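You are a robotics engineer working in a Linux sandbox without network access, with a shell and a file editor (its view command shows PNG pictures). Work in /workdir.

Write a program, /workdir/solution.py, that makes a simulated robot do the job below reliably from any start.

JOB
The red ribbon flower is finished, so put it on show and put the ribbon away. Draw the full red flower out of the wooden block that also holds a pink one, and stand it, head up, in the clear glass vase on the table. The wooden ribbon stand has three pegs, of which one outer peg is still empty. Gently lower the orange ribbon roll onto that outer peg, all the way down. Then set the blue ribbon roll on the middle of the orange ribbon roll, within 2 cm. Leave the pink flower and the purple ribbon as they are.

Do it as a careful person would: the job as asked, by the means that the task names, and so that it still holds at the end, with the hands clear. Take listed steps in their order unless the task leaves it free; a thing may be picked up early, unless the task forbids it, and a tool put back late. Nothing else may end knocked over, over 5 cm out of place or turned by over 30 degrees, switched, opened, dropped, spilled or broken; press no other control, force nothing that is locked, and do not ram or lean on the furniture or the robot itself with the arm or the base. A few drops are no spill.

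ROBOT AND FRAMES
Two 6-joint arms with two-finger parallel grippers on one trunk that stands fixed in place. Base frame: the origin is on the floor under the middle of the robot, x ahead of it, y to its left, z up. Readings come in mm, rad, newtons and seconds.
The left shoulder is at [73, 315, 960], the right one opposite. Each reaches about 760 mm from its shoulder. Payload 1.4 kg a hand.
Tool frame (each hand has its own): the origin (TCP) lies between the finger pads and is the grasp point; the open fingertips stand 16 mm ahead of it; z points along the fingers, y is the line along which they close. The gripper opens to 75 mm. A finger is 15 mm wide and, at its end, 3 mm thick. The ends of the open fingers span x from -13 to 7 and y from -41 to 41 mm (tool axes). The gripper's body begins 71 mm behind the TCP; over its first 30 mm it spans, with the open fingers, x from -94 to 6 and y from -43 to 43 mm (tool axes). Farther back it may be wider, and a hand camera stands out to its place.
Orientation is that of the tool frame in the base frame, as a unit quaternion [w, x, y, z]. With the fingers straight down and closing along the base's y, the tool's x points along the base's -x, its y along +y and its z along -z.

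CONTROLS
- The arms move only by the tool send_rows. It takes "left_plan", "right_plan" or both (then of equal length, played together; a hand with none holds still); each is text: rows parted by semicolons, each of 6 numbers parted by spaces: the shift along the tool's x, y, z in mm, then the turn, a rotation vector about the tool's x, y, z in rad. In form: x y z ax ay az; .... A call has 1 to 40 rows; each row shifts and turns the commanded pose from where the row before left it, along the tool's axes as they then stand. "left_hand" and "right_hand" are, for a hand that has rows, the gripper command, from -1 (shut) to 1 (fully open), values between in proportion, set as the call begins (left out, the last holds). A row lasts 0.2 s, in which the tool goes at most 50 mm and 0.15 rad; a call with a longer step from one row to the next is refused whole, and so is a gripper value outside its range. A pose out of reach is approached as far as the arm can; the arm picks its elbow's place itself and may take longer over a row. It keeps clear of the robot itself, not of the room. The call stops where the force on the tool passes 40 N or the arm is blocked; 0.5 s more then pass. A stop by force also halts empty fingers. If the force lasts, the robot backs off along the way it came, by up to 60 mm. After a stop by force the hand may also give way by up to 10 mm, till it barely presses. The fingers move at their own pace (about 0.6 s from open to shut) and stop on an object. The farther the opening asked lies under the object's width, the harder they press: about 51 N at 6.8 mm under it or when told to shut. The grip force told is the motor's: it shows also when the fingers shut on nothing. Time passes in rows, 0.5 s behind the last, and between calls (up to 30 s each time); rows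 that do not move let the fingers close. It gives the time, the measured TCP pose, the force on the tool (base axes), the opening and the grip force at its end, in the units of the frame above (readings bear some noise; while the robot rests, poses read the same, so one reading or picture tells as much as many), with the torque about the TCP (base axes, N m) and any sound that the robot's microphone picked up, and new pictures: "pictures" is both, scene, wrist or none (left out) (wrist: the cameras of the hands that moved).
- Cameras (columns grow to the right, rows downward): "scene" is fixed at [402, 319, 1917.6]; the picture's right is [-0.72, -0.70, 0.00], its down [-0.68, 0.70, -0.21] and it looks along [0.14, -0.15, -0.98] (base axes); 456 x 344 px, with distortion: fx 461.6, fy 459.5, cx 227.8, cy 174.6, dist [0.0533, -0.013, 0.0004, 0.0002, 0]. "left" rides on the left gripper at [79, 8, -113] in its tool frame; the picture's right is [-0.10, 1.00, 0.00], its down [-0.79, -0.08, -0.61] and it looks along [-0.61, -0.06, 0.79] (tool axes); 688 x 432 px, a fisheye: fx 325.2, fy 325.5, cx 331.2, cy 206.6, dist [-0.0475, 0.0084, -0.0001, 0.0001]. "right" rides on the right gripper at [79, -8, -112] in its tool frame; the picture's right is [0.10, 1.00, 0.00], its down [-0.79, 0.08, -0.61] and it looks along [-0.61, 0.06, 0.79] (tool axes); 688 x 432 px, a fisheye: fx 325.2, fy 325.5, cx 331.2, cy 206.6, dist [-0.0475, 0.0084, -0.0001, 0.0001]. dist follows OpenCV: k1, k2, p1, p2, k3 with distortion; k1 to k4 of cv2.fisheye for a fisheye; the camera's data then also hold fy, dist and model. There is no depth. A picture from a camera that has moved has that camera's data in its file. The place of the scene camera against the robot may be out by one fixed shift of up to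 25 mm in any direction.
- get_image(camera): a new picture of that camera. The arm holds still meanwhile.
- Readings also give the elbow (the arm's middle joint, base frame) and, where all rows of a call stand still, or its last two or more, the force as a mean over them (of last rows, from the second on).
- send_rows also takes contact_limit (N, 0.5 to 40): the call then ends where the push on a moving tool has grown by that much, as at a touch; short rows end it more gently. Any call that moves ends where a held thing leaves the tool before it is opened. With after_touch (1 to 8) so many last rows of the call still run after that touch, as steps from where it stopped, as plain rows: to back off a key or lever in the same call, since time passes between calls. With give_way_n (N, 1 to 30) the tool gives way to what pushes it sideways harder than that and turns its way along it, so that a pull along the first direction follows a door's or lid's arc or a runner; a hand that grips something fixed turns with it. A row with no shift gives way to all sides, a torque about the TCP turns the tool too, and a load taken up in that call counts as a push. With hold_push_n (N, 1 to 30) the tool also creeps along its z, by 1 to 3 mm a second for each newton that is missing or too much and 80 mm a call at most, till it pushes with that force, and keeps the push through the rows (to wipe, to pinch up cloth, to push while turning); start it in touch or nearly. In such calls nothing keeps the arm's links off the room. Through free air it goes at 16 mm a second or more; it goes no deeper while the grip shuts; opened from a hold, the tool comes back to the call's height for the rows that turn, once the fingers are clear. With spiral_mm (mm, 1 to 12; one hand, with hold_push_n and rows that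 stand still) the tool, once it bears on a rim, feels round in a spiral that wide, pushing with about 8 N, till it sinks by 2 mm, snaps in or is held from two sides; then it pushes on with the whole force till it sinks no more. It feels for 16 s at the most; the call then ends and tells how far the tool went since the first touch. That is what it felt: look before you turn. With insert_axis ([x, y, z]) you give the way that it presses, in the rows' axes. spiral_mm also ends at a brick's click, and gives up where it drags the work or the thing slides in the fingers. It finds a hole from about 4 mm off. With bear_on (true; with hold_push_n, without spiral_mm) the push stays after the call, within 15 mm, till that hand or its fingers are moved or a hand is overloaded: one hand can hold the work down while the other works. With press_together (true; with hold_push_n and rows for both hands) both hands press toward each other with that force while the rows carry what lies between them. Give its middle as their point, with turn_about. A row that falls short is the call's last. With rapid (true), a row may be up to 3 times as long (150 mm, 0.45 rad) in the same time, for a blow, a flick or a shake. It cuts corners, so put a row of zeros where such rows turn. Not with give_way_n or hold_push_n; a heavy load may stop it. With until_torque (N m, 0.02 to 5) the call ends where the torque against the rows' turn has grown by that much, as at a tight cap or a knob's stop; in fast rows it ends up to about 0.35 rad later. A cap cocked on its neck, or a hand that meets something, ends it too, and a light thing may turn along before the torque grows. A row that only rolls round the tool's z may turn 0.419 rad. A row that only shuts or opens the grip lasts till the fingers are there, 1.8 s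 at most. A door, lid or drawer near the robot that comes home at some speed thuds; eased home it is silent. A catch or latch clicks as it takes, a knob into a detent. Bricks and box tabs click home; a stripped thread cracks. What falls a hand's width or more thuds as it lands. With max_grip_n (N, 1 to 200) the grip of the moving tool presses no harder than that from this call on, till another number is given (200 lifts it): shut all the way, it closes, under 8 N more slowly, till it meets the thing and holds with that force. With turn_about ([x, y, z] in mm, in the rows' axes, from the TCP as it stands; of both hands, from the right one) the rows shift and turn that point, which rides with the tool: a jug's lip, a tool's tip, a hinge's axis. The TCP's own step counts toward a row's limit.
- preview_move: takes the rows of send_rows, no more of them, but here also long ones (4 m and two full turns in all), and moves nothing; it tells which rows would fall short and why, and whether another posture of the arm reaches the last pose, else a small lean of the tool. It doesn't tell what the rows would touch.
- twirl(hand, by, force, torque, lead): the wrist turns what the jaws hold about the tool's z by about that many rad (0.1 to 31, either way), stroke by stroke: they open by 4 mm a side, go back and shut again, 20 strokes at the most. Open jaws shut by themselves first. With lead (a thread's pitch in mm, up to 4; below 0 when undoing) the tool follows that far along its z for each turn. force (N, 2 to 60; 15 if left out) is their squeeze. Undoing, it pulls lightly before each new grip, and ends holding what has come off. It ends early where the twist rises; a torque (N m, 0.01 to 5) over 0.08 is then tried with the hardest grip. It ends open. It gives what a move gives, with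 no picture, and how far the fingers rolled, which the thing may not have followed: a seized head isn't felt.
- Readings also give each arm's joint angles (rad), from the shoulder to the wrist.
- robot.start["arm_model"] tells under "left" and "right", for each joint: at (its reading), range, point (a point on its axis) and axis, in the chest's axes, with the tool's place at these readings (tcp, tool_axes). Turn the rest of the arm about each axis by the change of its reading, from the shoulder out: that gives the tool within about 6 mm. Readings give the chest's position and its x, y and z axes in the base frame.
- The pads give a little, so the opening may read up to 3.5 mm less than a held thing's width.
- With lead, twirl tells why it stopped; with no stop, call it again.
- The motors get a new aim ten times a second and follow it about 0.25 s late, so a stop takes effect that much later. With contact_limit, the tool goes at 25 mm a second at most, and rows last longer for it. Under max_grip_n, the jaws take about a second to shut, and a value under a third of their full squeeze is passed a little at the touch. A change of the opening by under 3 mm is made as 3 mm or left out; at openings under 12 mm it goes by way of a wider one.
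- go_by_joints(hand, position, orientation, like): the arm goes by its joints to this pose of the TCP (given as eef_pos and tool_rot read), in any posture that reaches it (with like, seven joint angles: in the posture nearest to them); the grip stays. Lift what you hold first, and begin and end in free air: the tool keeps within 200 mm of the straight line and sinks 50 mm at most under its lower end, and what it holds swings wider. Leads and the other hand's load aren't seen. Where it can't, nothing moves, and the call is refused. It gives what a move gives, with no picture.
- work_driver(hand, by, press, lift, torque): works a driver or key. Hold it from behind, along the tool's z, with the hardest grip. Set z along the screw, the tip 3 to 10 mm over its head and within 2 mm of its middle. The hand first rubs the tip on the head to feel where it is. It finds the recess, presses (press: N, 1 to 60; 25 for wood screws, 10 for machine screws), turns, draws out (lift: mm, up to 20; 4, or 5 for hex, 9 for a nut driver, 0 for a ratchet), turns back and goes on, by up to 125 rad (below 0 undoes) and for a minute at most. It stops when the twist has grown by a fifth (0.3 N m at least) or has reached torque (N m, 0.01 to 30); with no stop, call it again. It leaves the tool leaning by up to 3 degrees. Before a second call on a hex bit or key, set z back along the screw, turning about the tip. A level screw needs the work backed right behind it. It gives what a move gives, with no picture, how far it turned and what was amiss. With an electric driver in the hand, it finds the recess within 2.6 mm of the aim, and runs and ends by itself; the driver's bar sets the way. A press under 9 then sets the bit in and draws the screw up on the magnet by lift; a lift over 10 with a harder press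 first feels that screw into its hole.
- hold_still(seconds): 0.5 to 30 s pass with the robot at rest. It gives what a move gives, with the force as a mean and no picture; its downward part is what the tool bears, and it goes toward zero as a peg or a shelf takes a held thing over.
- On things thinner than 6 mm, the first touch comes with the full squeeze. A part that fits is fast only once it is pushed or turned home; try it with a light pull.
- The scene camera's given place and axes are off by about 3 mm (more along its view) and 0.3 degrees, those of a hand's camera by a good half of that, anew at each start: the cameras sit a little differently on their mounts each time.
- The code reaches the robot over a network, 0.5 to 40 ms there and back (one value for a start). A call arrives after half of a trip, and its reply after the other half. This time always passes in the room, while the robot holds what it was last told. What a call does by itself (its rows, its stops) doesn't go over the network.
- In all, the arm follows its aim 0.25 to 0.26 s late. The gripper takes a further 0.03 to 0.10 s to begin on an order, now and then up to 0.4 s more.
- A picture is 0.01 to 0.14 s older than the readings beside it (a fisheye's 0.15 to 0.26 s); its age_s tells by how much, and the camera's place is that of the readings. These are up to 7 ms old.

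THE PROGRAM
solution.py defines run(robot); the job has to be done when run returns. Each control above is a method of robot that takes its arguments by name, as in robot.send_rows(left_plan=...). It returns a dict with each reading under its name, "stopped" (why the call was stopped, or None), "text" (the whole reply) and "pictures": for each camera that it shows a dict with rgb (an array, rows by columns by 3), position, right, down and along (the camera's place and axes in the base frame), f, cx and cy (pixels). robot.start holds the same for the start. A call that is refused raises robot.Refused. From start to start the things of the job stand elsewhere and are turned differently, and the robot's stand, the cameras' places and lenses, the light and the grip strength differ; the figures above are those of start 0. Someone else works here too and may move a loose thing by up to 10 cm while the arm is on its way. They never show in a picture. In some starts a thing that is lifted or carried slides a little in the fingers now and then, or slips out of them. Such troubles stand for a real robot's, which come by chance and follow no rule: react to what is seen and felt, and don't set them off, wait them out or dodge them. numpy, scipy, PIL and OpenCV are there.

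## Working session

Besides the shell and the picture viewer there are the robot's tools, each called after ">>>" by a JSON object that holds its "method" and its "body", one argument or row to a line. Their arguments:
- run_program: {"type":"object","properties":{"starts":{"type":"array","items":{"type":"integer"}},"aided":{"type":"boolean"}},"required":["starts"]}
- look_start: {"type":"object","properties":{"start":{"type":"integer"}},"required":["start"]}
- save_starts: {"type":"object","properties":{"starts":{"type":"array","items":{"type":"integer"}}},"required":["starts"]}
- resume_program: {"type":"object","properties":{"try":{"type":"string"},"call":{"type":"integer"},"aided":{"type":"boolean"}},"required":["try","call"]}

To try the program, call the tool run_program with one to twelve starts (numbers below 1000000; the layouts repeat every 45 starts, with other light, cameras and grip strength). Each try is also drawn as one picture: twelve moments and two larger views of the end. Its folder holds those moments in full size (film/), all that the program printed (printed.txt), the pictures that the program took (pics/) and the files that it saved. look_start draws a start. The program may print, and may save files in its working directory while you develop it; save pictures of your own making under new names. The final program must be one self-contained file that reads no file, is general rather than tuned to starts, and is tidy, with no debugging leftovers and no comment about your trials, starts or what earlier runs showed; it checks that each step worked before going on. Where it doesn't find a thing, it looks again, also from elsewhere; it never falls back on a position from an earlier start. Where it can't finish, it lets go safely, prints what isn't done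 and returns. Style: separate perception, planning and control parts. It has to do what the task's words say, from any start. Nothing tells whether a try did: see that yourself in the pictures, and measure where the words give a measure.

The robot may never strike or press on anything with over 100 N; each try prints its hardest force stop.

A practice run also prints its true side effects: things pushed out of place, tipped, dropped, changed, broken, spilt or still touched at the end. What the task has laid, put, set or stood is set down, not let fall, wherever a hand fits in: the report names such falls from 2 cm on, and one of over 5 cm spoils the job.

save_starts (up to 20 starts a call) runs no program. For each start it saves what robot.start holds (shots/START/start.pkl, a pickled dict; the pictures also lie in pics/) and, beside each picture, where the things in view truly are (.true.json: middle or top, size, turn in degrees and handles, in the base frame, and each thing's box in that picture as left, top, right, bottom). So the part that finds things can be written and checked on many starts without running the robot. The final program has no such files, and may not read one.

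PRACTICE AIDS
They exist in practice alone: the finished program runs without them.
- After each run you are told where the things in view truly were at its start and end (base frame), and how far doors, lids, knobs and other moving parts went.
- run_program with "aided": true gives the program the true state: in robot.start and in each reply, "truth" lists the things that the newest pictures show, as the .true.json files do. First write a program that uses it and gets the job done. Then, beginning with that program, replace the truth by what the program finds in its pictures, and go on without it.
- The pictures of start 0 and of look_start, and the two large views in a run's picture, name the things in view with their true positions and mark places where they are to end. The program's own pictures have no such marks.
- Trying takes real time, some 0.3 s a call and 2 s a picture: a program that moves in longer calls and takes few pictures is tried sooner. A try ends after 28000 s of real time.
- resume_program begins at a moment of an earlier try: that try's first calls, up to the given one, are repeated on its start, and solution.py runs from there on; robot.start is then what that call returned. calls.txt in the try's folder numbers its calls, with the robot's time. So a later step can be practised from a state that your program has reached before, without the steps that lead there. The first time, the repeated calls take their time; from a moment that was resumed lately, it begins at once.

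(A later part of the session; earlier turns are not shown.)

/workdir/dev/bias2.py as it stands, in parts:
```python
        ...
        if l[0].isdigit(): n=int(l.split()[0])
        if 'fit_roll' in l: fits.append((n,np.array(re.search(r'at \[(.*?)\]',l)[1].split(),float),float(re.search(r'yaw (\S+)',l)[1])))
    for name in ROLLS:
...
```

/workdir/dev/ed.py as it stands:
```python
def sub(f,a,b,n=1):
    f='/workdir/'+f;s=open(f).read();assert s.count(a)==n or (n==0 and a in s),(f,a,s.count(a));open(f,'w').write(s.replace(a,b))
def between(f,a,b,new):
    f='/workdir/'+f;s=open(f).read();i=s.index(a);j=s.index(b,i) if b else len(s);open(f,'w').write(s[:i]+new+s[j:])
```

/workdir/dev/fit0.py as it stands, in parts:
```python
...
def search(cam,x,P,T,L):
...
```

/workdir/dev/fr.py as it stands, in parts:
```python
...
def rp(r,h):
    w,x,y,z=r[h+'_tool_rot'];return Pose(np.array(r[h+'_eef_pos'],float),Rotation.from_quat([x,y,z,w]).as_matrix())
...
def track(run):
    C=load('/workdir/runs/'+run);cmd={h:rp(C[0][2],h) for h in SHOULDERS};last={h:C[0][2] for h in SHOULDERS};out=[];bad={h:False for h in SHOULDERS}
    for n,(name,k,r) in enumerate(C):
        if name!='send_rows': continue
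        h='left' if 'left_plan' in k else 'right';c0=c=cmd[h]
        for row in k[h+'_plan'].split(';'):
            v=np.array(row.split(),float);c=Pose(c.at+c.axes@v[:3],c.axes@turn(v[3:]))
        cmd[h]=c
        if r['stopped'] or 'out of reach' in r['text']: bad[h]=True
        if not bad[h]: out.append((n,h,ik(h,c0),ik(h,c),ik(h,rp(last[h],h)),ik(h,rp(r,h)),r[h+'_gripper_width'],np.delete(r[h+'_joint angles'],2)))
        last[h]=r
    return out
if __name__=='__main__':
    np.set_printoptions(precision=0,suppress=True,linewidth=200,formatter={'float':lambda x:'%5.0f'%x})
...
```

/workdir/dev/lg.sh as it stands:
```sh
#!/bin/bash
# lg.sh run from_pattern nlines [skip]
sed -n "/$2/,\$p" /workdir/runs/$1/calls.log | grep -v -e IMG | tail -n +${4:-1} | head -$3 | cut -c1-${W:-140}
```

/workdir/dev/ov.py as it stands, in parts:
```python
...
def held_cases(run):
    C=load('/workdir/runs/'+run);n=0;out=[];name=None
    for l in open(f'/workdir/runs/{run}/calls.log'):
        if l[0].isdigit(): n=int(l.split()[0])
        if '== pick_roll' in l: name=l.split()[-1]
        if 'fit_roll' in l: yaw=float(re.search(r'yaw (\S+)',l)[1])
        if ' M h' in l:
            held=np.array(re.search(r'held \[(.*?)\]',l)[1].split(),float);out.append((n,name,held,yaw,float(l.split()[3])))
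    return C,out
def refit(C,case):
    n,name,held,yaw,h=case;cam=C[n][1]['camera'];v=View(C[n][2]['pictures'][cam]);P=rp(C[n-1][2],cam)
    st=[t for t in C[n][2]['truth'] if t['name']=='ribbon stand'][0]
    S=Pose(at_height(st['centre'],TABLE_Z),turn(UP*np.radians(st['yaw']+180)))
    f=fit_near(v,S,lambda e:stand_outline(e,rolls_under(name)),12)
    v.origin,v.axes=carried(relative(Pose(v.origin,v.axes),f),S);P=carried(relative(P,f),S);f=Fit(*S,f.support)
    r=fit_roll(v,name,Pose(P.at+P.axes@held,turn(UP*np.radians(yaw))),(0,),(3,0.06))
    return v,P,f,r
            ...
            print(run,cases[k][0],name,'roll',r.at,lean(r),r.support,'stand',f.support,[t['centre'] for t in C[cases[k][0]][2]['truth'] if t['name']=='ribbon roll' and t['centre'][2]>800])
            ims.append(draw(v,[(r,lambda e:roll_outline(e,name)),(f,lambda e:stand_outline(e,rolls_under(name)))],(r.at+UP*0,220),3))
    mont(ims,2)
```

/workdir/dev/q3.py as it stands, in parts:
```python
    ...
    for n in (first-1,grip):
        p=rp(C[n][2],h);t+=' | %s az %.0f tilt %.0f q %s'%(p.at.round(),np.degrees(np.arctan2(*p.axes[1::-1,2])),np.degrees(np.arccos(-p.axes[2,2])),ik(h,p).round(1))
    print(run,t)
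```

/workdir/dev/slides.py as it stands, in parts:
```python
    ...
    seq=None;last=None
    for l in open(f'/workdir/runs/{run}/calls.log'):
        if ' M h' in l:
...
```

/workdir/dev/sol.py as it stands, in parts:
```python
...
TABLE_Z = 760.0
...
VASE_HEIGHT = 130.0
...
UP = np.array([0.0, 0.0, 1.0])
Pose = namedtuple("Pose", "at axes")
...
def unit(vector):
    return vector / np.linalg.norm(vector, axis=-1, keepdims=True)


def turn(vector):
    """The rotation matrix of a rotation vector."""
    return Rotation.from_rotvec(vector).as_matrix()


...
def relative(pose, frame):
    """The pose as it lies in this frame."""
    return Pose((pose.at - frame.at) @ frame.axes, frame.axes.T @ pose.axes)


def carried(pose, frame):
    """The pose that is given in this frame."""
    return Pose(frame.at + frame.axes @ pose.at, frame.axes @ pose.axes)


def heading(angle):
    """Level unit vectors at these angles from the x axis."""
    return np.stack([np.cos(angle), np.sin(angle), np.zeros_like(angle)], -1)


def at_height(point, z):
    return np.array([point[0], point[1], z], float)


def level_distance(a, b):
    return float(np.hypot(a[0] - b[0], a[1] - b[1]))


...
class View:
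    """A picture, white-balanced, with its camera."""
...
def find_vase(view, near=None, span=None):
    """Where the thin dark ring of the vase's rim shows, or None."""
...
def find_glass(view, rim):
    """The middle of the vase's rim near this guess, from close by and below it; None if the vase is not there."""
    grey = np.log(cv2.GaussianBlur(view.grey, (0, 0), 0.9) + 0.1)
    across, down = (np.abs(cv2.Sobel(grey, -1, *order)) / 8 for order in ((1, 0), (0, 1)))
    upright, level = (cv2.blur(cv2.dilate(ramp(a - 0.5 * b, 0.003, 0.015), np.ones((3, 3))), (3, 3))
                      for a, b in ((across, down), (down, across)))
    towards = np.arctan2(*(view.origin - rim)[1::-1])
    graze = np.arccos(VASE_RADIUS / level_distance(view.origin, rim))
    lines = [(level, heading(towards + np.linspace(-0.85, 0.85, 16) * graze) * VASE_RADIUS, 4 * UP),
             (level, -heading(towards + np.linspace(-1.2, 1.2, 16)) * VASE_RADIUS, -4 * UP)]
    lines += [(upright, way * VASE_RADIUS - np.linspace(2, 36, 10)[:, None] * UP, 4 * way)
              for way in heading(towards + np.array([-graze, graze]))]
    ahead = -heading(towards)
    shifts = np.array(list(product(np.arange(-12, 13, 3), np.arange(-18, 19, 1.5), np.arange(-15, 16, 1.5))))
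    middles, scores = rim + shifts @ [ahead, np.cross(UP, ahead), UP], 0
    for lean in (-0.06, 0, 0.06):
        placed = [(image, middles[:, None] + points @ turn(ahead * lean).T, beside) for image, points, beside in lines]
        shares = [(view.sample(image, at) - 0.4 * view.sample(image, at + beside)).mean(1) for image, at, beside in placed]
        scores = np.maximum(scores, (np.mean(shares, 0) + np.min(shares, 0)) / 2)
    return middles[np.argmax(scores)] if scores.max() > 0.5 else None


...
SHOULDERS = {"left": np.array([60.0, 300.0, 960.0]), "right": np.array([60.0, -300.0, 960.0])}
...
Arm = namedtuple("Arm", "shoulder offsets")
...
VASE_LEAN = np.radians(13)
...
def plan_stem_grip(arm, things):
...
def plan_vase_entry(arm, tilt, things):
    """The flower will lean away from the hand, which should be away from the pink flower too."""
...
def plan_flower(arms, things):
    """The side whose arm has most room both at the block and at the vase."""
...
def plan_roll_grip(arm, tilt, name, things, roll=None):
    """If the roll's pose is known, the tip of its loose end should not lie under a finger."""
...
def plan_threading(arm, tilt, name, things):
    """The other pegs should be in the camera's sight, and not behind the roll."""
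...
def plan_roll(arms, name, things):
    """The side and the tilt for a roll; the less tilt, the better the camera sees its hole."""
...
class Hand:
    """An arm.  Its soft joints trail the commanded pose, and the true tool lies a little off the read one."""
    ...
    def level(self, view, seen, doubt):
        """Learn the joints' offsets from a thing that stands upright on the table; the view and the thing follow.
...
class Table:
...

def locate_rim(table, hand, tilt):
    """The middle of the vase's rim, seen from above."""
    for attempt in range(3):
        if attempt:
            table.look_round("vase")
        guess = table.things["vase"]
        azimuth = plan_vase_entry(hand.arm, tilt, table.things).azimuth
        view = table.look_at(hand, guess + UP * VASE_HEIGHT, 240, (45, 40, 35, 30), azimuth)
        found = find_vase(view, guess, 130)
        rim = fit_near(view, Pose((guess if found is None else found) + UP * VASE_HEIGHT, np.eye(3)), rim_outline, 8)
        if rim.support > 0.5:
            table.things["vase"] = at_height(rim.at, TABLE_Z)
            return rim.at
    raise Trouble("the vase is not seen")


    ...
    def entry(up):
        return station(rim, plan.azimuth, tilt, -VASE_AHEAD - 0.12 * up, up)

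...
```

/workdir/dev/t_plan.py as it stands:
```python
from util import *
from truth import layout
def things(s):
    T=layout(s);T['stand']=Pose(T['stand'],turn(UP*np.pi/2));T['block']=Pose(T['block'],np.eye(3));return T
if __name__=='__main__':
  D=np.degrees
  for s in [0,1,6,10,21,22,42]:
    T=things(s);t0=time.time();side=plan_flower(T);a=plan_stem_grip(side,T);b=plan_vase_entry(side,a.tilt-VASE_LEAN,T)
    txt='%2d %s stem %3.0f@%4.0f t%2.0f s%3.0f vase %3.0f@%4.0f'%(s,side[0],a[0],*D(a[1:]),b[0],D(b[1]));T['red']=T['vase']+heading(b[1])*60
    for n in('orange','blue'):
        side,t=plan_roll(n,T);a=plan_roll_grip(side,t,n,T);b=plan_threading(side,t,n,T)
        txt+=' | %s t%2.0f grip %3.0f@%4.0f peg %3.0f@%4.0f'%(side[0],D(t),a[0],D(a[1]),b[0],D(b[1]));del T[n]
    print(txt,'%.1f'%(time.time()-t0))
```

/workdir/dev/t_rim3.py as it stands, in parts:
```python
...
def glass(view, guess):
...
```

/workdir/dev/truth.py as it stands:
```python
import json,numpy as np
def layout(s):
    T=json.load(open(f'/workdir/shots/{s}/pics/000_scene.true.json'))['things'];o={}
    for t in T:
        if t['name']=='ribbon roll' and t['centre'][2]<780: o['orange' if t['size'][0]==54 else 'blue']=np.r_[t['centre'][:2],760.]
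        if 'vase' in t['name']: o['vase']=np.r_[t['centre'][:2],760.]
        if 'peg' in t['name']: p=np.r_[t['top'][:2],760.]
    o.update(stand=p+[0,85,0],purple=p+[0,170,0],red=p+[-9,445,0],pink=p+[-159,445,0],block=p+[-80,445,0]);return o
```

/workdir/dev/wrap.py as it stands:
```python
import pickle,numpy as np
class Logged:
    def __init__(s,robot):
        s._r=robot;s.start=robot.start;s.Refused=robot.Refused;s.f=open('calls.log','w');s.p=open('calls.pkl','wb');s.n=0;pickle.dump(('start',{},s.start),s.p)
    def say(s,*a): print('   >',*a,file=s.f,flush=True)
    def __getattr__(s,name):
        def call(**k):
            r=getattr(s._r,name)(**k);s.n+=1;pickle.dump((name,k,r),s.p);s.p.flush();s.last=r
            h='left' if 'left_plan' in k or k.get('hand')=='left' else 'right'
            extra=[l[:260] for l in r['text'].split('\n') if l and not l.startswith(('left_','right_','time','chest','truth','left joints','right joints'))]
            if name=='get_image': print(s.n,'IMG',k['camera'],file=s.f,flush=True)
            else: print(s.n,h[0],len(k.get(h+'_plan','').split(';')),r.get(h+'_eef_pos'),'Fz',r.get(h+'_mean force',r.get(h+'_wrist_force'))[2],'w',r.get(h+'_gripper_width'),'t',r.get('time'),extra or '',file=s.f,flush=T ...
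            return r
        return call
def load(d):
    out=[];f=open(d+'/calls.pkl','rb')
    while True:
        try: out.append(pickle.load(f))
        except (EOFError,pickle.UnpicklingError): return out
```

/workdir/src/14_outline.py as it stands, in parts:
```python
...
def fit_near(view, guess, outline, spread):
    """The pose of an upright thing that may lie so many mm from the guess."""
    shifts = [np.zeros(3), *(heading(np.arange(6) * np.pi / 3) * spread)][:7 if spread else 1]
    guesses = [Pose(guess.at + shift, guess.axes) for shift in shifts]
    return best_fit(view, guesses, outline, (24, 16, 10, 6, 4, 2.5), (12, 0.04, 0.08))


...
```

View /workdir/view/a.png

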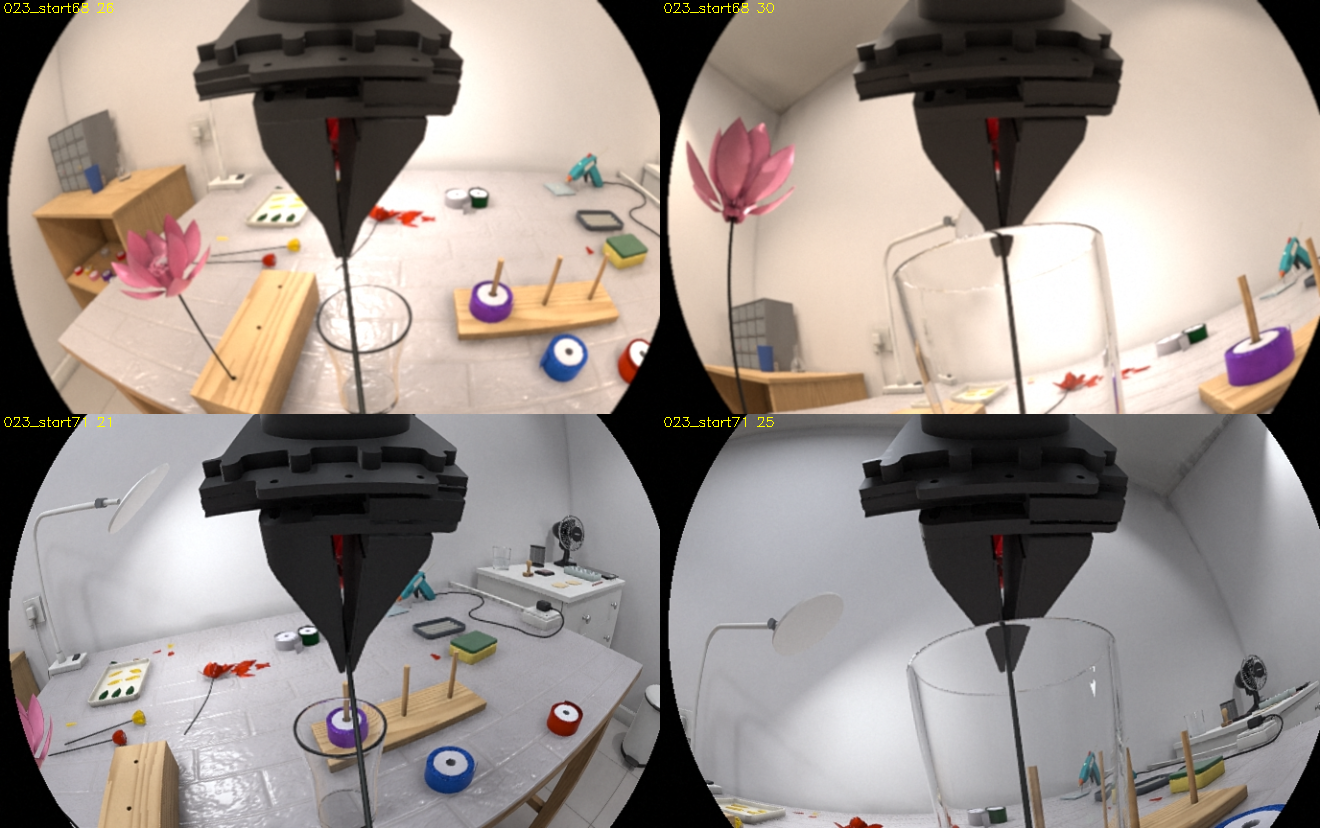

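```bash
cd /workdir && OMP_NUM_THREADS=1 python3 dev/je.py 023_start68 023_start71 023_start65 023_start69; cat > dev/tv.py <<'EOF'
"""truth of named things per call"""
import sys; sys.path.insert(0,'/workdir/dev')
from wrap import load
C=load('/workdir/runs/'+sys.argv[1]);old=None
for n in eval(sys.argv[2]):
    if n>=len(C): break
    T=[(t['name'][-6:],[round(x,1) for x in t.get('centre',t.get('top'))],round(t['yaw'])) for t in C[n][2].get('truth',[]) if any(k in t['name'] for k in sys.argv[3:])]
    if T and T!=old: print(n,T);old=T
EOF
python3 dev/tv.py 023_start71 'range(20,36)' vase finished
```

```text
023_start68
  7 l b q [  0.5   0.6  -0.1   1.2  -0.9   1.7] dq [  0.2   2.0  -3.2   2.9  -2.5   3.2] dp [  7.7  -1.2   4.8]
 26 l b q [ -0.5   0.2  -0.1   1.1   0.4  -0.8] dq [  1.2   0.6   0.3   0.9  -2.4   5.2] dp [ -4.6   6.9  -6.9]
023_start71
  7 l b q [  0.6   1.0  -0.7   1.2  -0.9   1.4] dq [  1.1  -1.0   1.4  -1.0  -1.7   2.9] dp [ -0.4   6.5   5.4]
 21 l s q [ -0.3   0.4  -0.3   0.9   0.0  -0.0] dq [  1.1  -1.1   1.0  -0.1  -2.1   3.3] dp [ -2.3   5.9   2.8]
 39 r s q [  0.4   0.7  -0.3   0.3   0.0  -0.0] dq [ -0.2   1.6  -2.8   2.8  -0.4  -1.8] dp [  2.6  -4.0  -3.8]
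 44 r s q [  0.5   0.5   0.4  -0.0  -0.7   0.8] dq [ -0.2   0.8  -0.7   0.8  -0.5  -1.9] dp [ -0.2  -4.0  -3.2]
 47 r s q [  0.5   0.6   0.3  -0.1  -0.7   0.8] dq [ -0.3   1.0  -0.8   0.5  -0.3  -2.1] dp [  0.8  -4.1  -4.0]
 61 r s q [  0.4   1.0  -0.6   0.2  -0.0   0.0] dq [ -0.0   2.3  -4.2   3.5  -0.0  -1.9] dp [  2.6  -1.1  -5.9]
023_start65
  7 l b q [  0.3   0.6  -0.0   1.0  -1.0   1.5] dq [ -1.3   4.2  -5.8   5.2   0.4  -4.3] dp [  1.7  -8.5  -5.0]
 25 l b q [ -0.8   0.4  -0.3   1.0   0.2  -0.4] dq [  2.1   3.6  -2.2   4.2  -0.0   1.0] dp [  6.2  17.5 -18.7]
 39 r s q [  0.0   0.4   0.1   0.6   0.3  -0.4] dq [ -0.9   3.4  -4.3   5.4   1.3  -3.1] dp [ -0.9  -5.3  -7.4]
 42 r s q [  0.1   0.2   0.6   0.2  -0.1   0.2] dq [ -1.0   2.9  -2.3   3.1   1.6  -3.2] dp [ -3.3  -5.2 -10.9]
 44 r s q [  0.0   0.2   0.6  -0.0   0.1  -0.1] dq [ -0.7   2.9  -2.7   3.7   1.4  -2.9] dp [ -1.7  -2.9 -11.8]
 55 r s q [  0.0   0.6  -0.2   0.6   0.3  -0.5] dq [ -0.6   4.0  -5.7   6.2   1.4  -3.0] dp [ -0.1  -3.6 -10.4]
 57 r s q [  0.0   0.6  -0.1   0.5   0.3  -0.5] dq [ -0.6   3.8  -5.4   6.1   1.5  -3.0] dp [ -0.1  -3.6 -10.5]
 73 r s q [  0.0   0.7  -0.0   0.3   0.3  -0.5] dq [ -0.7   3.7  -5.4   6.1   1.5  -3.0] dp [ -0.1  -3.7 -10.5]
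 90 r s q [ -0.0   0.3   0.2   0.5   0.3  -0.5] dq [ -0.8   3.8  -4.8   5.6   1.2  -3.0] dp [  0.6  -4.8  -7.9]
023_start69
  7 l b q [  0.4   0.8  -0.3   1.1  -1.0   1.5] dq [  0.7  -2.0   3.2  -2.4  -0.2   0.7] dp [ -3.1   4.4   2.2]
 21 l s q [ -0.6   0.6  -0.5   1.1   0.6  -1.0] dq [ -0.8  -2.1   2.8  -2.0   0.7  -0.2] dp [ -4.4  -3.3   4.1]
 34 r s q [  0.1   0.6  -0.2   0.6   0.2  -0.3] dq [  0.5   2.2  -3.2   3.9  -2.3  -1.2] dp [ -1.4  -3.1  -5.5]
 37 r s q [  0.1   0.3   0.5   0.3   0.0   0.0] dq [  1.3   1.5  -1.3   2.4  -2.5  -0.7] dp [ -3.9   1.3  -6.3]
 39 r s q [ -0.0   0.4   0.5   0.1   0.3  -0.4] dq [  0.8   1.8  -1.6   2.1  -1.9  -1.1] dp [ -0.6   0.1  -8.7]
 42 r s q [ -0.0   0.5   0.5  -0.0   0.3  -0.4] dq [  0.6   1.8  -1.8   2.0  -1.9  -1.4] dp [  0.2  -1.4  -8.7]
 58 r s q [  0.1   0.9  -0.6   0.7   0.3  -0.4] dq [  0.3   3.0  -4.7   4.6  -2.1  -1.4] dp [ -0.9  -3.9  -9.0]
 68 r s q [  0.1   0.8  -0.5   0.5   0.3  -0.4] dq [  0.6   2.5  -3.9   4.1  -2.0  -1.4] dp [ -0.9  -0.8  -8.8]
 93 r s q [  0.1   0.5  -0.1   0.5   0.2  -0.2] dq [  0.5   2.2  -3.0   3.6  -2.1  -1.4] dp [ -0.7  -2.7  -7.0]
20 [('flower', [496.0, 175.0, 980.0], -68), ('s vase', [572.0, 154.0, 825.0], -28)]
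22 [('flower', [602.0, 145.0, 1021.0], -47), ('s vase', [572.0, 154.0, 825.0], -28)]
24 [('flower', [591.0, 148.0, 893.0], -47), ('s vase', [572.0, 154.0, 825.0], -28)]
26 [('flower', [587.0, 145.0, 889.0], -48), ('s vase', [572.0, 154.0, 825.0], -28)]
27 [('flower', [587.0, 145.0, 883.0], -48), ('s vase', [572.0, 154.0, 825.0], -28)]
28 [('flower', [588.0, 144.0, 882.0], -47), ('s vase', [572.0, 154.0, 825.0], -28)]
30 [('flower', [586.0, 145.0, 858.0], -52), ('s vase', [572.0, 154.0, 825.0], -29)]
31 [('flower', [576.0, 148.0, 858.0], -54), ('s vase', [563.0, 158.0, 825.0], -32)]
32 [('flower', [576.0, 148.0, 858.0], -54), ('s vase', [563.0, 158.0, 825.0], -32), ('flower', [519.0, 380.0, 868.0], -90)]
```

```bash
cd /workdir && cat > dev/vs.py <<'EOF'
"""where the flower is against the vase at the release"""
import sys,re; sys.path.insert(0,'/workdir/dev')
from util import *
from wrap import load
from fr import rp
np.set_printoptions(formatter={'float':lambda x:'%5.1f'%x})
def tr(r,name,near=None):
    T=[t for t in r['truth'] if t['name']==name and (near is None or level_distance(t['centre'],near)<45)]
    return np.array(T[0]['centre'],float) if T else None
for run in sys.argv[1:]:
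    try: L=open(f'/workdir/runs/{run}/calls.log').read()
    except: continue
    if 'find_glass' not in L: continue
    C=load('/workdir/runs/'+run)
    rel=[n for n,(a,k,r) in enumerate(C) if a=='send_rows' and abs(k.get('left_hand',k.get('right_hand',9))-(40/75-1))<1e-3]
    if not rel: continue
    n=rel[0];h='left' if 'left_plan' in C[n][1] else 'right';P=rp(C[n-1][2],h);left=P.axes[:,1];B=np.c_[unit(np.cross(left,UP)),left,UP]
    v=tr(C[n-1][2],'glass vase');f=tr(C[n-1][2],'finished flower',v)
    prior=np.array(re.search(r'at \[(.*?)\]',L[L.index('locate_rim'):])[1].split(),float);seen=np.array(re.search(r'find_glass \[(.*?)\]',L)[1].split(),float)
    v0=tr(C[0][2],'glass vase');v1=tr(C[n+2][2],'glass vase');rim=v0+UP*65
    print(run,h[0],'flower',(f-v)@B,'read',(P.at-rim)@B,'prior',(prior-rim)@B,'seen',(seen-rim)@B,'tilt %.0f'%np.degrees(np.arccos(-P.axes[2,2])),'moved',(v-v0)[:2],(v1-v)[:2] if v1 is not None else '')
EOF
OMP_NUM_THREADS=1 python3 dev/vs.py $(ls runs | tail -24)
```

```text
022_start60 l flower [ 13.1  -4.2  42.0] read [ 11.4  -4.8   3.3] prior [  9.8   3.7   0.6] seen [  4.2  -4.6   1.5] tilt 78 moved [  0.0   0.0] [  0.0   0.0]
022_start61 l flower [  8.4  -2.6  41.0] read [ 14.4  -3.9   4.0] prior [  6.2   2.6  -6.6] seen [  9.7  -2.7  -1.5] tilt 78 moved [  2.0   1.0] [ -1.0   0.0]
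022_start62 l flower [  4.4  -2.1  42.0] read [  4.7  -3.5   3.9] prior [ -1.5  -4.5  -4.4] seen [ -0.6  -3.4   1.5] tilt 78 moved [  0.0   0.0] [  0.0   0.0]
022_start63 l flower [  5.8  -4.3  47.0] read [  8.9  -6.2   9.5] prior [  1.0  -6.3  -1.6] seen [  3.5  -6.2   7.5] tilt 78 moved [  0.0   0.0] [  0.0   0.0]
022_start64 l flower [  5.2  -7.0  42.0] read [  6.9  -5.8   4.8] prior [ -4.4   1.5  -5.6] seen [  3.3  -4.4  -3.0] tilt 80 moved [  2.0   0.0] [ -1.0  -1.0]
022_start66 r flower [  7.3   3.8  40.0] read [ 14.3  -8.6  -1.4] prior [-27.7  -5.1  12.8] seen [ 12.6  -8.7  -6.0] tilt 79 moved [  0.0   0.0] [  0.0  -1.0]
022_start67 l flower [ 17.0   2.2  45.0] read [  7.3  -0.3  10.9] prior [  6.5  -7.1   4.3] seen [ -2.5  -0.5   9.0] tilt 76 moved [  0.0   0.0] [  0.0   1.0]
022_start68 l flower [ 19.6  -2.9  45.0] read [  8.2  -7.7  14.6] prior [ 13.9  -6.4   7.6] seen [ -4.4  -8.4  13.5] tilt 80 moved [  1.0   0.0] [  4.0   2.0]
022_start69 l flower [  8.8  -2.7  41.0] read [ 16.4  -4.9   1.1] prior [  6.7   4.3  -7.1] seen [ 12.4  -4.0  -3.0] tilt 80 moved [  0.0   0.0] [ -2.0   0.0]
022_start70 l flower [  5.0  -1.0  47.0] read [  7.4  -4.1  10.2] prior [  1.6  -3.6   1.1] seen [ -0.1  -3.9   9.0] tilt 82 moved [  0.0   0.0] [  0.0  -1.0]
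023_start63 l flower [ 10.8  -3.3  51.0] read [ 13.5  -7.6   9.2] prior [  4.1  -8.1  -1.6] seen [  1.4  -3.6  10.4] tilt 77 moved [  0.0   0.0] [  1.0   0.0]
023_start65 l flower [ 19.0   0.9  42.0] read [  4.2 -17.2  32.5] prior [  6.2 -22.1   8.7] seen [  6.0 -27.9  13.2] tilt 80 moved [  0.0   0.0] [  1.0  -1.0]
023_start69 l flower [  5.0   0.1  43.0] read [ 16.2  -4.2  -0.5] prior [  6.9   0.3  -5.1] seen [  9.7  -1.4   0.9] tilt 80 moved [  0.0   0.0] [  0.0   0.0]
023_start70 l flower [ 10.0  -0.1  49.0] read [ 11.8  -3.3  12.3] prior [  2.3  -1.2  -1.9] seen [  5.2  -3.1   8.6] tilt 80 moved [  0.0   0.0] [  0.0   0.0]
023_start71 l flower [ 18.1  -6.7  57.0] read [ 22.5  -9.5   8.4] prior [  8.3  -1.5   0.1] seen [  7.9  -6.2  10.6] tilt 81 moved [  0.0   0.0] [ -9.0   4.0]
```

```bash
cd /workdir && cat > dev/mk_glass.py <<'EOF'
import sys,re; sys.path.insert(0,'/workdir/dev')
from util import *
from wrap import load
from fr import rp
def mk(run):
    try: L=open(f'/workdir/runs/{run}/calls.log').read()
    except: return []
    if 'find_glass' not in L: return []
    C=load('/workdir/runs/'+run);n=int(L[:L.index('   > find_glass')].strip().split('\n')[-1].split()[0]);h=C[n][1]['camera']
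    P=rp(C[n-1][2],h);left=P.axes[:,1];ahead=unit(np.cross(left,UP))
    # the tool was meant to stand at entry(24)
    return [dict(run=run,pic=C[n][2]['pictures'][h],P=tuple(P),rim=P.at-ahead*10-UP*24)]
if __name__=='__main__':
    D=sum(map(mk,sys.argv[1:]),[]);pickle.dump(D,open('/workdir/dev/glass.pkl','wb'));print(len(D))
EOF
OMP_NUM_THREADS=1 python3 dev/mk_glass.py $(ls runs | tail -30); cat > dev/t_glass.py <<'EOF'
import sys,re; sys.path.insert(0,'/workdir/dev')
from util import *
import inspect
src=inspect.getsource(find_glass).replace('scores = np.maximum(scores, (np.mean(shares, 0) + np.min(shares, 0)) / 2)','ALL.append(np.array(shares))').replace('return middles[np.argmax(scores)] if scores.max() > 0.5 else None','return middles')
ALL=[];exec(src)
D=pickle.load(open('/workdir/dev/glass.pkl','rb'))
def sc(v,rim):
    ALL.clear();m=find_glass(v,rim);S=np.concatenate(ALL,1);m=np.tile(m,(3,1));s=np.sort(S,0);out=[]
    for t in ((S.mean(0)+s[0])/2,(S.mean(0)+s[1])/2,S.mean(0)): k=t.argmax();out.append((t[k],m[k]-rim,S[:,k]))
    return out
def job(d):
    v=View(d['pic']);left=d['P'][1][:,1];ahead=unit(np.cross(left,UP));o=sc(v,d['rim'])
    neg=np.max([[x[0] for x in sc(v,d['rim']+left*y)] for y in(-55,55)],0)
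    return '%s %s %s neg %s d %s %s'%(d['run'],np.array([x[0] for x in o]),o[2][2],neg,np.round([o[0][1]@ahead,o[1][1]@ahead,o[2][1]@ahead]),np.round([o[0][1][2],o[1][1][2],o[2][1][2]]))
from multiprocessing import Pool
for t in Pool(2).map(job,D): print(t)
EOF
OMP_NUM_THREADS=1 python3 dev/t_glass.py
```

```text
17
022_start60 [0.82 0.84 0.85] [0.91 0.97 0.73 0.79] neg [0.29 0.4  0.45] d [ 3. -3. -0.] [-3. -4. -4.]
022_start61 [0.76 0.79 0.81] [0.9  0.85 0.72 0.77] neg [0.41 0.54 0.57] d [9. 9. 9.] [-4. -4. -4.]
022_start62 [0.76 0.83 0.81] [0.94 0.82 0.7  0.79] neg [0.41 0.56 0.54] d [6. 6. 6.] [-3. -3. -3.]
022_start63 [0.72 0.8  0.79] [0.87 0.84 0.66 0.8 ] neg [0.42 0.57 0.63] d [3. 3. 3.] [6. 6. 6.]
022_start64 [0.84 0.85 0.87] [0.89 0.93 0.82 0.82] neg [0.27 0.35 0.47] d [12. 12. 12.] [-8. -8. -8.]
022_start65 [0.26 0.34 0.47] [0.21 0.01 0.81 0.85] neg [0.31 0.33 0.42] d [-3. -3. -9.] [-9. -9.  6.]
022_start66 [0.64 0.67 0.69] [0.83 0.74 0.58 0.62] neg [0.51 0.51 0.53] d [3. 6. 3.] [-15. -15. -15.]
022_start67 [0.82 0.84 0.86] [0.91 0.82 0.93 0.78] neg [0.4  0.56 0.57] d [0. 0. 0.] [6. 6. 6.]
022_start68 [0.73 0.73 0.77] [0.78 0.69 0.69 0.91] neg [0.21 0.33 0.39] d [-6. -6. -6.] [12. 12. 12.]
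022_start69 [0.69 0.79 0.79] [0.93 0.58 0.86 0.79] neg [0.39 0.54 0.56] d [3. 3. 3.] [-8. -8. -8.]
022_start70 [0.71 0.78 0.77] [0.86 0.78 0.79 0.65] neg [0.3  0.59 0.55] d [3. 3. 3.] [6. 6. 6.]
023_start63 [0.72 0.76 0.77] [0.76 0.93 0.67 0.7 ] neg [0.52 0.58 0.66] d [ 0. -3. -3.] [9. 8. 8.]
023_start65 [0.54 0.74 0.69] [0.84 0.3  0.79 0.83] neg [0.3  0.42 0.42] d [6. 2. 2.] [-3. -4. -4.]
023_start68 [0.54 0.67 0.67] [0.76 0.29 0.68 0.95] neg [0.29 0.41 0.46] d [-12.  -3.  -3.] [2. 3. 3.]
023_start69 [0.62 0.73 0.73] [0.93 0.51 0.9  0.56] neg [0.36 0.48 0.58] d [ 3.  3. -0.] [-2.  0. -2.]
023_start70 [0.76 0.76 0.77] [0.75 0.84 0.75 0.76] neg [0.26 0.38 0.43] d [-0. -0. -0.] [6. 6. 6.]
023_start71 [0.74 0.78 0.77] [0.8  0.8  0.79 0.7 ] neg [0.24 0.36 0.43] d [-6. -6. -6.] [6. 6. 6.]
```

```bash
cd /workdir && cat > /tmp/e.py <<'EOF'
import sys; sys.path.insert(0,'/workdir/dev')
from ed import *
f='src/14_outline.py'
sub(f,'np.min(shares, 0)) / 2)','np.sort(shares, 0)[1]) / 2)')
sub(f,'scores.max() > 0.5 else','scores.max() > 0.6 else')
EOF
python3 /tmp/e.py; dev/build.sh; cat > dev/t_lev.py <<'EOF'
import sys,re; sys.path.insert(0,'/workdir/dev')
from util import *
from wrap import load
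from t_plan import things
np.set_printoptions(formatter={'float':lambda x:'%5.1f'%x})
class R:
    def __init__(s,C): s.C=C;s.start=C[0][2]
    def get_image(s,camera): return s.C[s.n][2]
def last_n(L,i): return int([l for l in L[:i].strip().split('\n') if l[0].isdigit()][-1].split()[0])
def job(run):
    try: L=open(f'/workdir/runs/{run}/calls.log').read()
    except: return
    if 'find_glass' not in L: return
    C=load('/workdir/runs/'+run);T=things(int(run.split('start')[1])%45)
    T['vase']=at_height([t for t in C[0][2]['truth'] if t['name']=='glass vase'][0]['centre'],TABLE_Z)
    n1=last_n(L,L.index('   > fit_near'));n2=last_n(L,L.index('   > fit_near',L.index('locate_rim')));n3=last_n(L,L.index('   > find_glass'))
    out=[];txt=''
    for mode in ('none','rim','board','both'):
        r=R(C);h=Hand(r,C[n1][1]['camera'])
        def look(n):
            r.n=n;h.reply=[c[2] for c in C[:n] if c[0]=='send_rows'][-1];return h.look()
        v=look(n1);b=h.level(v,fit_near(v,T['block'],block_outline,22),0.008)
        v=look(n2)
        if mode in('board','both'):
            for nm,o in (('block',block_outline),('stand',stand_outline)):
                f=fit_near(v,T[nm],o,20)
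                if mode=='board': txt+=' %s%.2f'%(nm[0],f.support)
                if f.support>0.6: h.level(v,f,0.008)
        at=find_vase(v,T['vase'],130);rim=fit_near(v,Pose((T['vase'] if at is None else at)+UP*VASE_HEIGHT,np.eye(3)),rim_outline,8)
        if mode in('rim','both'):
            p=h.level(v,Pose(rim.at-rim.axes[:,2]*VASE_HEIGHT,rim.axes),0.025);rim=Pose(p.at+p.axes[:,2]*VASE_HEIGHT,p.axes)
        v=look(n3);P=h.pose;ahead=unit(np.cross(P.axes[:,1],UP))
        if mode=='none':
            g=find_glass(v,rim.at)
            if g is None: return run+' none'
            G=relative(Pose(g,np.eye(3)),P)
        g=carried(G,P).at;ray=unit(g-v.origin);left=unit(np.cross(UP,ray));d=rim.at-g
        out.append([d@left,d@np.cross(ray,left),d@ray])
    return run,np.array(out),txt
from multiprocessing import Pool
A=[]
for t in Pool(2).map(job,sys.argv[1:]):
    if isinstance(t,tuple): print(t[0],*t[1],t[2]);A.append(t[1])
    elif t: print(t)
print(np.mean(A,0));print(np.std(A,0))
EOF
OMP_NUM_THREADS=1 python3 dev/t_lev.py $(ls runs | tail -18)
```

```text
022_start60 [ -1.5  -5.1   1.8] [  0.4  -3.5  -0.8] [ -1.0  -4.2  -0.3] [ -0.6  -3.8  -0.8]  b1.00 s0.88
022_start61 [ -4.4  -5.3  -4.2] [ -1.5  -4.3  -4.0] [ -4.8  -5.6  -3.3] [ -3.6  -5.1  -3.3]  b0.79 s0.88
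022_start62 [  1.4  -4.6  -7.2] [  4.1  -2.9  -8.7] [  3.0  -3.6  -8.2] [  3.8  -3.1  -8.6]  b0.79 s0.81
022_start63 [ -6.1 -10.8  -0.7] [ -0.7  -6.4  -4.9] [ -1.0  -7.2  -3.8] [ -0.3  -6.6  -4.3]  b0.92 s0.79
022_start64 [ -2.9  -5.2  -4.2] [  0.4  -2.3  -9.1] [  1.0  -2.0  -9.3] [  1.4  -1.7  -9.9]  b1.00 s0.87
022_start65 [  4.6  -4.0   0.9] [  7.0   4.9  -8.2] [  7.1   5.4  -8.8] [  7.3   5.8  -9.2]  b0.96 s0.72
022_start66 none
022_start67 [  0.0  -4.4  -1.0] [  2.8  -3.4  -2.4] [  0.2  -4.3  -1.9] [  0.8  -4.0  -2.1]  b0.83 s0.89
022_start68 [ -3.2 -12.0   1.4] [  3.6  -4.8  -4.9] [  4.3  -4.4  -5.3] [  4.9  -3.7  -5.8]  b0.97 s0.85
022_start69 [  1.4  -4.5  -7.2] [  0.7  -4.9  -6.2] [ -0.5  -5.3  -4.6] [ -0.3  -5.2  -4.6]  b0.79 s0.82
022_start70 [  0.0  -8.1   0.1] [  1.4  -4.1  -4.3] [  2.1  -3.9  -4.2] [  2.3  -3.4  -4.8]  b0.97 s0.81
023_start63 [ -4.6 -12.3  -1.0] [  1.1  -8.4  -4.7] [  1.4  -9.1  -3.8] [  2.2  -8.4  -4.3]  b0.96 s0.79
023_start65 [  7.7  -4.9   1.5] [  9.7  -0.3  -8.5] [  9.4  -0.8  -7.7] [  9.5  -0.5  -8.3]  b0.97 s0.77
023_start68 [ -1.5  -9.5   0.4] [  6.2  -4.7  -6.1] [  6.3  -4.6  -6.4] [  7.0  -4.2  -6.9]  b0.89 s0.85
023_start69 [  1.4  -5.5  -7.9] [  0.5  -5.9  -6.8] [ -0.5  -6.3  -5.3] [ -0.3  -6.2  -5.2]  b0.78 s0.85
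023_start70 [  1.5  -8.5  -3.0] [  2.9  -5.7  -6.3] [  3.9  -5.5  -6.1] [  4.2  -4.9  -6.8]  b0.97 s0.81
023_start71 [  3.0  -9.8  -3.8] [  2.1  -7.0  -6.8] [  1.3  -6.1  -7.9] [  1.2  -5.6  -8.4]  b0.99 s0.66
[[ -0.2  -7.2  -2.1]
 [  2.5  -4.0  -5.8]
 [  2.0  -4.2  -5.4]
 [  2.5  -3.8  -5.8]]
[[  3.5   2.8   3.2]
 [  2.9   3.0   2.2]
 [  3.5   3.1   2.5]
 [  3.3   3.1   2.5]]
```

```bash
cd /workdir && OMP_NUM_THREADS=1 python3 dev/bias.py 023_start63 023_start65 023_start69 023_start70 023_start71; grep plan_roll runs/023*/calls.log | sed 's/np.float64//'; W=150 dev/lg.sh 023_start71 come_over 400 | grep -e ' M h' -e '==' -e held_roll | head -36 | sed 's/   > //'
```

```text
023_start63 orange top 4 [0.1 0.4 0.3] sd [0.3 0.2 0.1] below [-0.2  0.4  0.2]
023_start63 blue top 4 [ 0.3 -0.6 -0.2] sd [0.2 0.1 0.4] below [ 0.3 -0.2 -0.3]
023_start65 orange top 6 [ 0.3 -0.   0.3] sd [0.3 0.2 0.3] below [0.6 0.5 0.3]
023_start65 blue top 4 [ 0.3 -0.  -0.5] sd [0.4 0.1 0.3] below [-0.2 -0.1 -0.4]
023_start69 orange top 4 [-0.   0.1  0.2] sd [0.3 0.3 0.3] below [-0.1  0.1  0.1]
023_start69 blue top 8 [ 0.5  0.1 -0.8] sd [0.4 0.4 0.4] below [ 0.4 -0.  -0.5]
023_start70 orange top 4 [-0.2  0.3  0.2] sd [0.6 0.3 0.4] below [-0.5  0.5  0.2]
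023_start70 blue top 5 [-0.4  0.1  0.2] sd [0.3 0.3 0.3] below [-0.3 -0.2 -0.1]
023_start71 orange top 22 [-2.4 -0.9  0.6] sd [0.5 0.4 0.4] below [-2.7 -0.6  0.5]
023_start71 blue top 4 [1.8 0.3 1.2] sd [0.2 0.3 0.4] below [2.1 0.1 1.8]
runs/023_start63/calls.log:   > plan_roll ('right', (0.6283185307179586))
runs/023_start63/calls.log:   > plan_roll ('right', (0.5585053606381855))
runs/023_start65/calls.log:   > plan_roll ('right', (0.6283185307179586))
runs/023_start65/calls.log:   > plan_roll ('right', (0.5934119456780721))
runs/023_start69/calls.log:   > plan_roll ('right', (0.6632251157578453))
runs/023_start69/calls.log:   > plan_roll ('right', (0.5934119456780721))
runs/023_start70/calls.log:   > plan_roll ('right', (0.8028514559173916))
runs/023_start70/calls.log:   > plan_roll ('right', (0.767944870877505))
runs/023_start71/calls.log:   > plan_roll ('right', (0.9424777960769379))
runs/023_start71/calls.log:   > plan_roll ('right', (0.8726646259971648))
== come_over_peg
fit_held_roll at [676.8 -59.3 885.1] lean [ 0.5 -0.2] yaw -149 sup 0.76
M h 30.6 shift [ 0.1 -5.5] by [-0.2 -0.6] lag [-0.7  1.6  7.5] held [18.4  0.3 10.3]
== line_up (0, 0)
fit_held_roll at [677.  -63.9 861.8] lean [ 0.1 -0.7] yaw -150 sup 0.70
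M h 8.4 shift [-0. -1.] by [-0.5 -0.3] lag [-0.3  2.5  9.7] held [19.2 -0.1 10.4]
fit_held_roll at [676.4 -66.1 858.9] lean [ 0.2 -0.6] yaw -150 sup 0.70
M h 5.0 shift [0.6 1.3] by [-0.5 -0.2] lag [-0.6  1.3  8.8] held [19.1 -0.1 10.1]
fit_held_roll at [676.9 -65.  859.1] lean [ 0.3 -0.4] yaw -150 sup 0.70
M h 5.1 shift [0.2 0.1] by [-0.4 -0.3] lag [-0.6  1.7  8. ] held [19.3 -0.4 10.1]
== slide_down (0, 0)
fit_held_roll at [677.3 -64.9 854.1] lean [ 0.2 -0.5] yaw -150 sup 0.70
M h 0.1 shift [-0.4 -0. ] by [-0.4 -0.3] lag [-0.1  1.9  8.9] held [19.4 -0.4  9.8]
fit_held_roll at [679.5 -64.6 854.1] lean [-0.5 -0.7] yaw -150 sup 0.70
M h 0.3 shift [-0.5 -0. ] by [-0.6  0.4] lag [ 2.1  2.  14.7] held [19.5 -0.3  9.8]
== lift_off
fit_held_roll at [674.2 -66.6 863.6] lean [1.6 0.1] yaw -150 sup 0.70
M h 9.5 shift [4.3 1.8] by [ 0.3 -1.9] lag [ -2.3   0.5 -10.9] held [19.6 -0.5  9.7]
== line_up (0, 0)
fit_held_roll at [681.1 -63.7 880.9] lean [-1.4 -0.7] yaw -150 sup 0.70
M h 26.7 shift [-2.4 -0.9] by [-0.7  1.5] lag [-0.1  1.4  9.6] held [19.9 -0.4  9.6]
fit_held_roll at [676.8 -64.3 857.9] lean [0.2 0.1] yaw -150 sup 0.70
M h 3.6 shift [ 1.9 -0.4] by [ 0.1 -0.2] lag [-1.6  1.9  6.8] held [19.6 -0.3  9.4]
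fit_held_roll at [679.  -65.5 861.7] lean [0.2 0.1] yaw -150 sup 0.69
M h 8.0 shift [-0.2  0.6] by [ 0.2 -0.4] lag [-1.2  1.5  8.5] held [19.5 -0.6  9.4]
== slide_down (0, 0)
fit_held_roll at [679.7 -65.5 854.8] lean [0.2 0.1] yaw -150 sup 0.69
M h 0.8 shift [-0.9  0.7] by [ 0.  -0.1] lag [-0.5  1.1  7.3] held [19.8 -0.7  9.6]
fit_held_roll at [681.5 -64.6 854.6] lean [-0.4 -0.1] yaw -150 sup 0.69
M h 0.4 shift [-2.   0.3] by [-0.1  0.4] lag [ 1.8  1.3 13. ] held [19.9 -0.3  9.4]
== lift_off
fit_held_roll at [675.8 -67.1 864.3] lean [1.7 0.7] yaw -150 sup 0.70
M h 9.5 shift [3.2 2.4] by [ 0.8 -1.9] lag [ -3.   -0.7 -12.4] held [19.8 -0.4  9.4]
== line_up (-1.7, 0)
fit_held_roll at [681.1 -63.  883.6] lean [-1.4 -0.7] yaw -150 sup 0.71
M h 28.8 shift [-1.6 -1.6] by [-0.8  1.5] lag [-0.3  1.3 10. ] held [19.7 -0.5  9.3]
```

```bash
cd /workdir && sed -i "s/if 'fit_roll' in l: yaw/if 'fit_roll' in l or 'fit_held_roll' in l: yaw/; s/r=fit_roll(v,name,Pose(P.at+P.axes@held,turn(UP\*np.radians(yaw))),(0,),(3,0.06))/r=fit_held_roll(v,name,Pose(P.at+P.axes@held,turn(UP*np.radians(yaw))),P.axes[:,1])/; s/roll_outline(e,name))/roll_outline(e,name,True))/" dev/ov.py && OMP_NUM_THREADS=1 python3 dev/ov.py "[('023_start71',[3,-13])]"; cat > dev/t_plan.py <<'EOF'
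from util import *
from truth import layout
def things(s):
    T=layout(s);T['stand']=Pose(T['stand'],turn(UP*np.pi/2));T['block']=Pose(T['block'],np.eye(3));return T
ARMS={h:Arm(SHOULDERS[h],np.zeros(6)) for h in SHOULDERS}
def job(s):
    D=np.degrees
    T=things(s);side=plan_flower(ARMS,T);a=plan_stem_grip(ARMS[side],T);b=plan_vase_entry(ARMS[side],a.tilt-VASE_LEAN,T)
    txt='%2d %s stem %3.0f@%4.0f t%2.0f s%3.0f vase %3.0f@%4.0f'%(s,side[0],a[0],*D(a[1:]),b[0],D(b[1]));T['red']=T['vase']+heading(b[1])*60;ts=[]
    for n in('orange','blue'):
        side,t=plan_roll(ARMS,n,T);a=plan_roll_grip(ARMS[side],t,n,T);b=plan_threading(ARMS[side],t,n,T);ts.append(round(D(t)))
        txt+=' | %s t%2.0f grip %3.0f@%4.0f peg %3.0f@%4.0f'%(side[0],D(t),a[0],D(a[1]),b[0],D(b[1]));del T[n]
    return txt,ts
if __name__=='__main__':
    from multiprocessing import Pool
    R=Pool(2).map(job,range(45))
    for t,ts in R:
        if max(ts)>=46: print(t)
    print(sorted(t[1][0] for t in R))
EOF
cd dev && OMP_NUM_THREADS=1 python3 t_plan.py
```

```text
023_start71 63 orange roll [679.75 -65.2  859.82] [ 0.31 -0.33] 0.6904761904761905 stand 0.8300395256916996 [[681.0, -64.0, 873.0]]
023_start71 164 blue roll [685.35 -62.5  860.46] [ 0.31 -0.33] 0.7857142857142857 stand 0.75 [[684.0, -63.0, 874.0]]
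 0 l stem  17@  52 t90 s  0 vase  28@ -28 | l t54 grip   1@ -35 peg   7@ -14 | l t54 grip   1@  -1 peg   7@ -14
 6 l stem  18@ -56 t93 s 10 vase  27@  23 | r t50 grip  10@  17 peg   8@  21 | r t50 grip  10@  35 peg   8@  21
 7 l stem  22@ -59 t93 s  0 vase  27@  21 | r t46 grip  18@  17 peg  20@  18 | r t46 grip  18@  27 peg  21@  12
 9 l stem  22@ -59 t93 s  0 vase  28@  -6 | r t46 grip  18@   3 peg  20@  18 | r t46 grip  18@  22 peg  21@  12
12 l stem  22@ -59 t93 s  0 vase  27@   5 | r t46 grip  18@   7 peg  20@  18 | r t46 grip  18@  26 peg  21@  12
13 l stem  22@ -59 t93 s  0 vase  28@ -26 | r t46 grip  18@  11 peg  20@  18 | r t46 grip  18@  25 peg  21@  12
14 l stem  22@ -59 t93 s  0 vase  28@  -7 | r t46 grip  18@   7 peg  20@  18 | r t46 grip  18@  27 peg  21@  12
25 l stem  22@ -59 t93 s  0 vase  28@  -2 | r t46 grip  18@   5 peg  20@  18 | r t46 grip  18@  20 peg  21@  12
26 l stem  18@ -56 t93 s 10 vase  28@ -16 | r t50 grip  10@  14 peg   8@  21 | r t50 grip  10@  33 peg   8@  21
30 l stem  22@ -59 t93 s  0 vase  28@ -27 | r t46 grip  18@   2 peg  20@  18 | r t46 grip  17@  60 peg  21@  12
31 l stem  22@ -59 t93 s  0 vase  27@  18 | r t46 grip  18@  11 peg  20@  18 | r t46 grip  18@  28 peg  21@  12
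34 l stem  22@ -59 t93 s  0 vase  27@  25 | r t46 grip  18@  10 peg  20@  18 | r t46 grip  18@  27 peg  21@  12
36 l stem  22@ -59 t93 s  0 vase  27@   1 | r t46 grip  18@   3 peg  20@  18 | r t46 grip  18@  20 peg  21@  12
[36, 36, 36, 36, 36, 36, 36, 36, 36, 36, 36, 36, 36, 36, 36, 36, 36, 36, 36, 36, 36, 36, 36, 36, 36, 36, 36, 38, 40, 40, 40, 42, 46, 46, 46, 46, 46, 46, 46, 46, 46, 46, 50, 50, 54]
```

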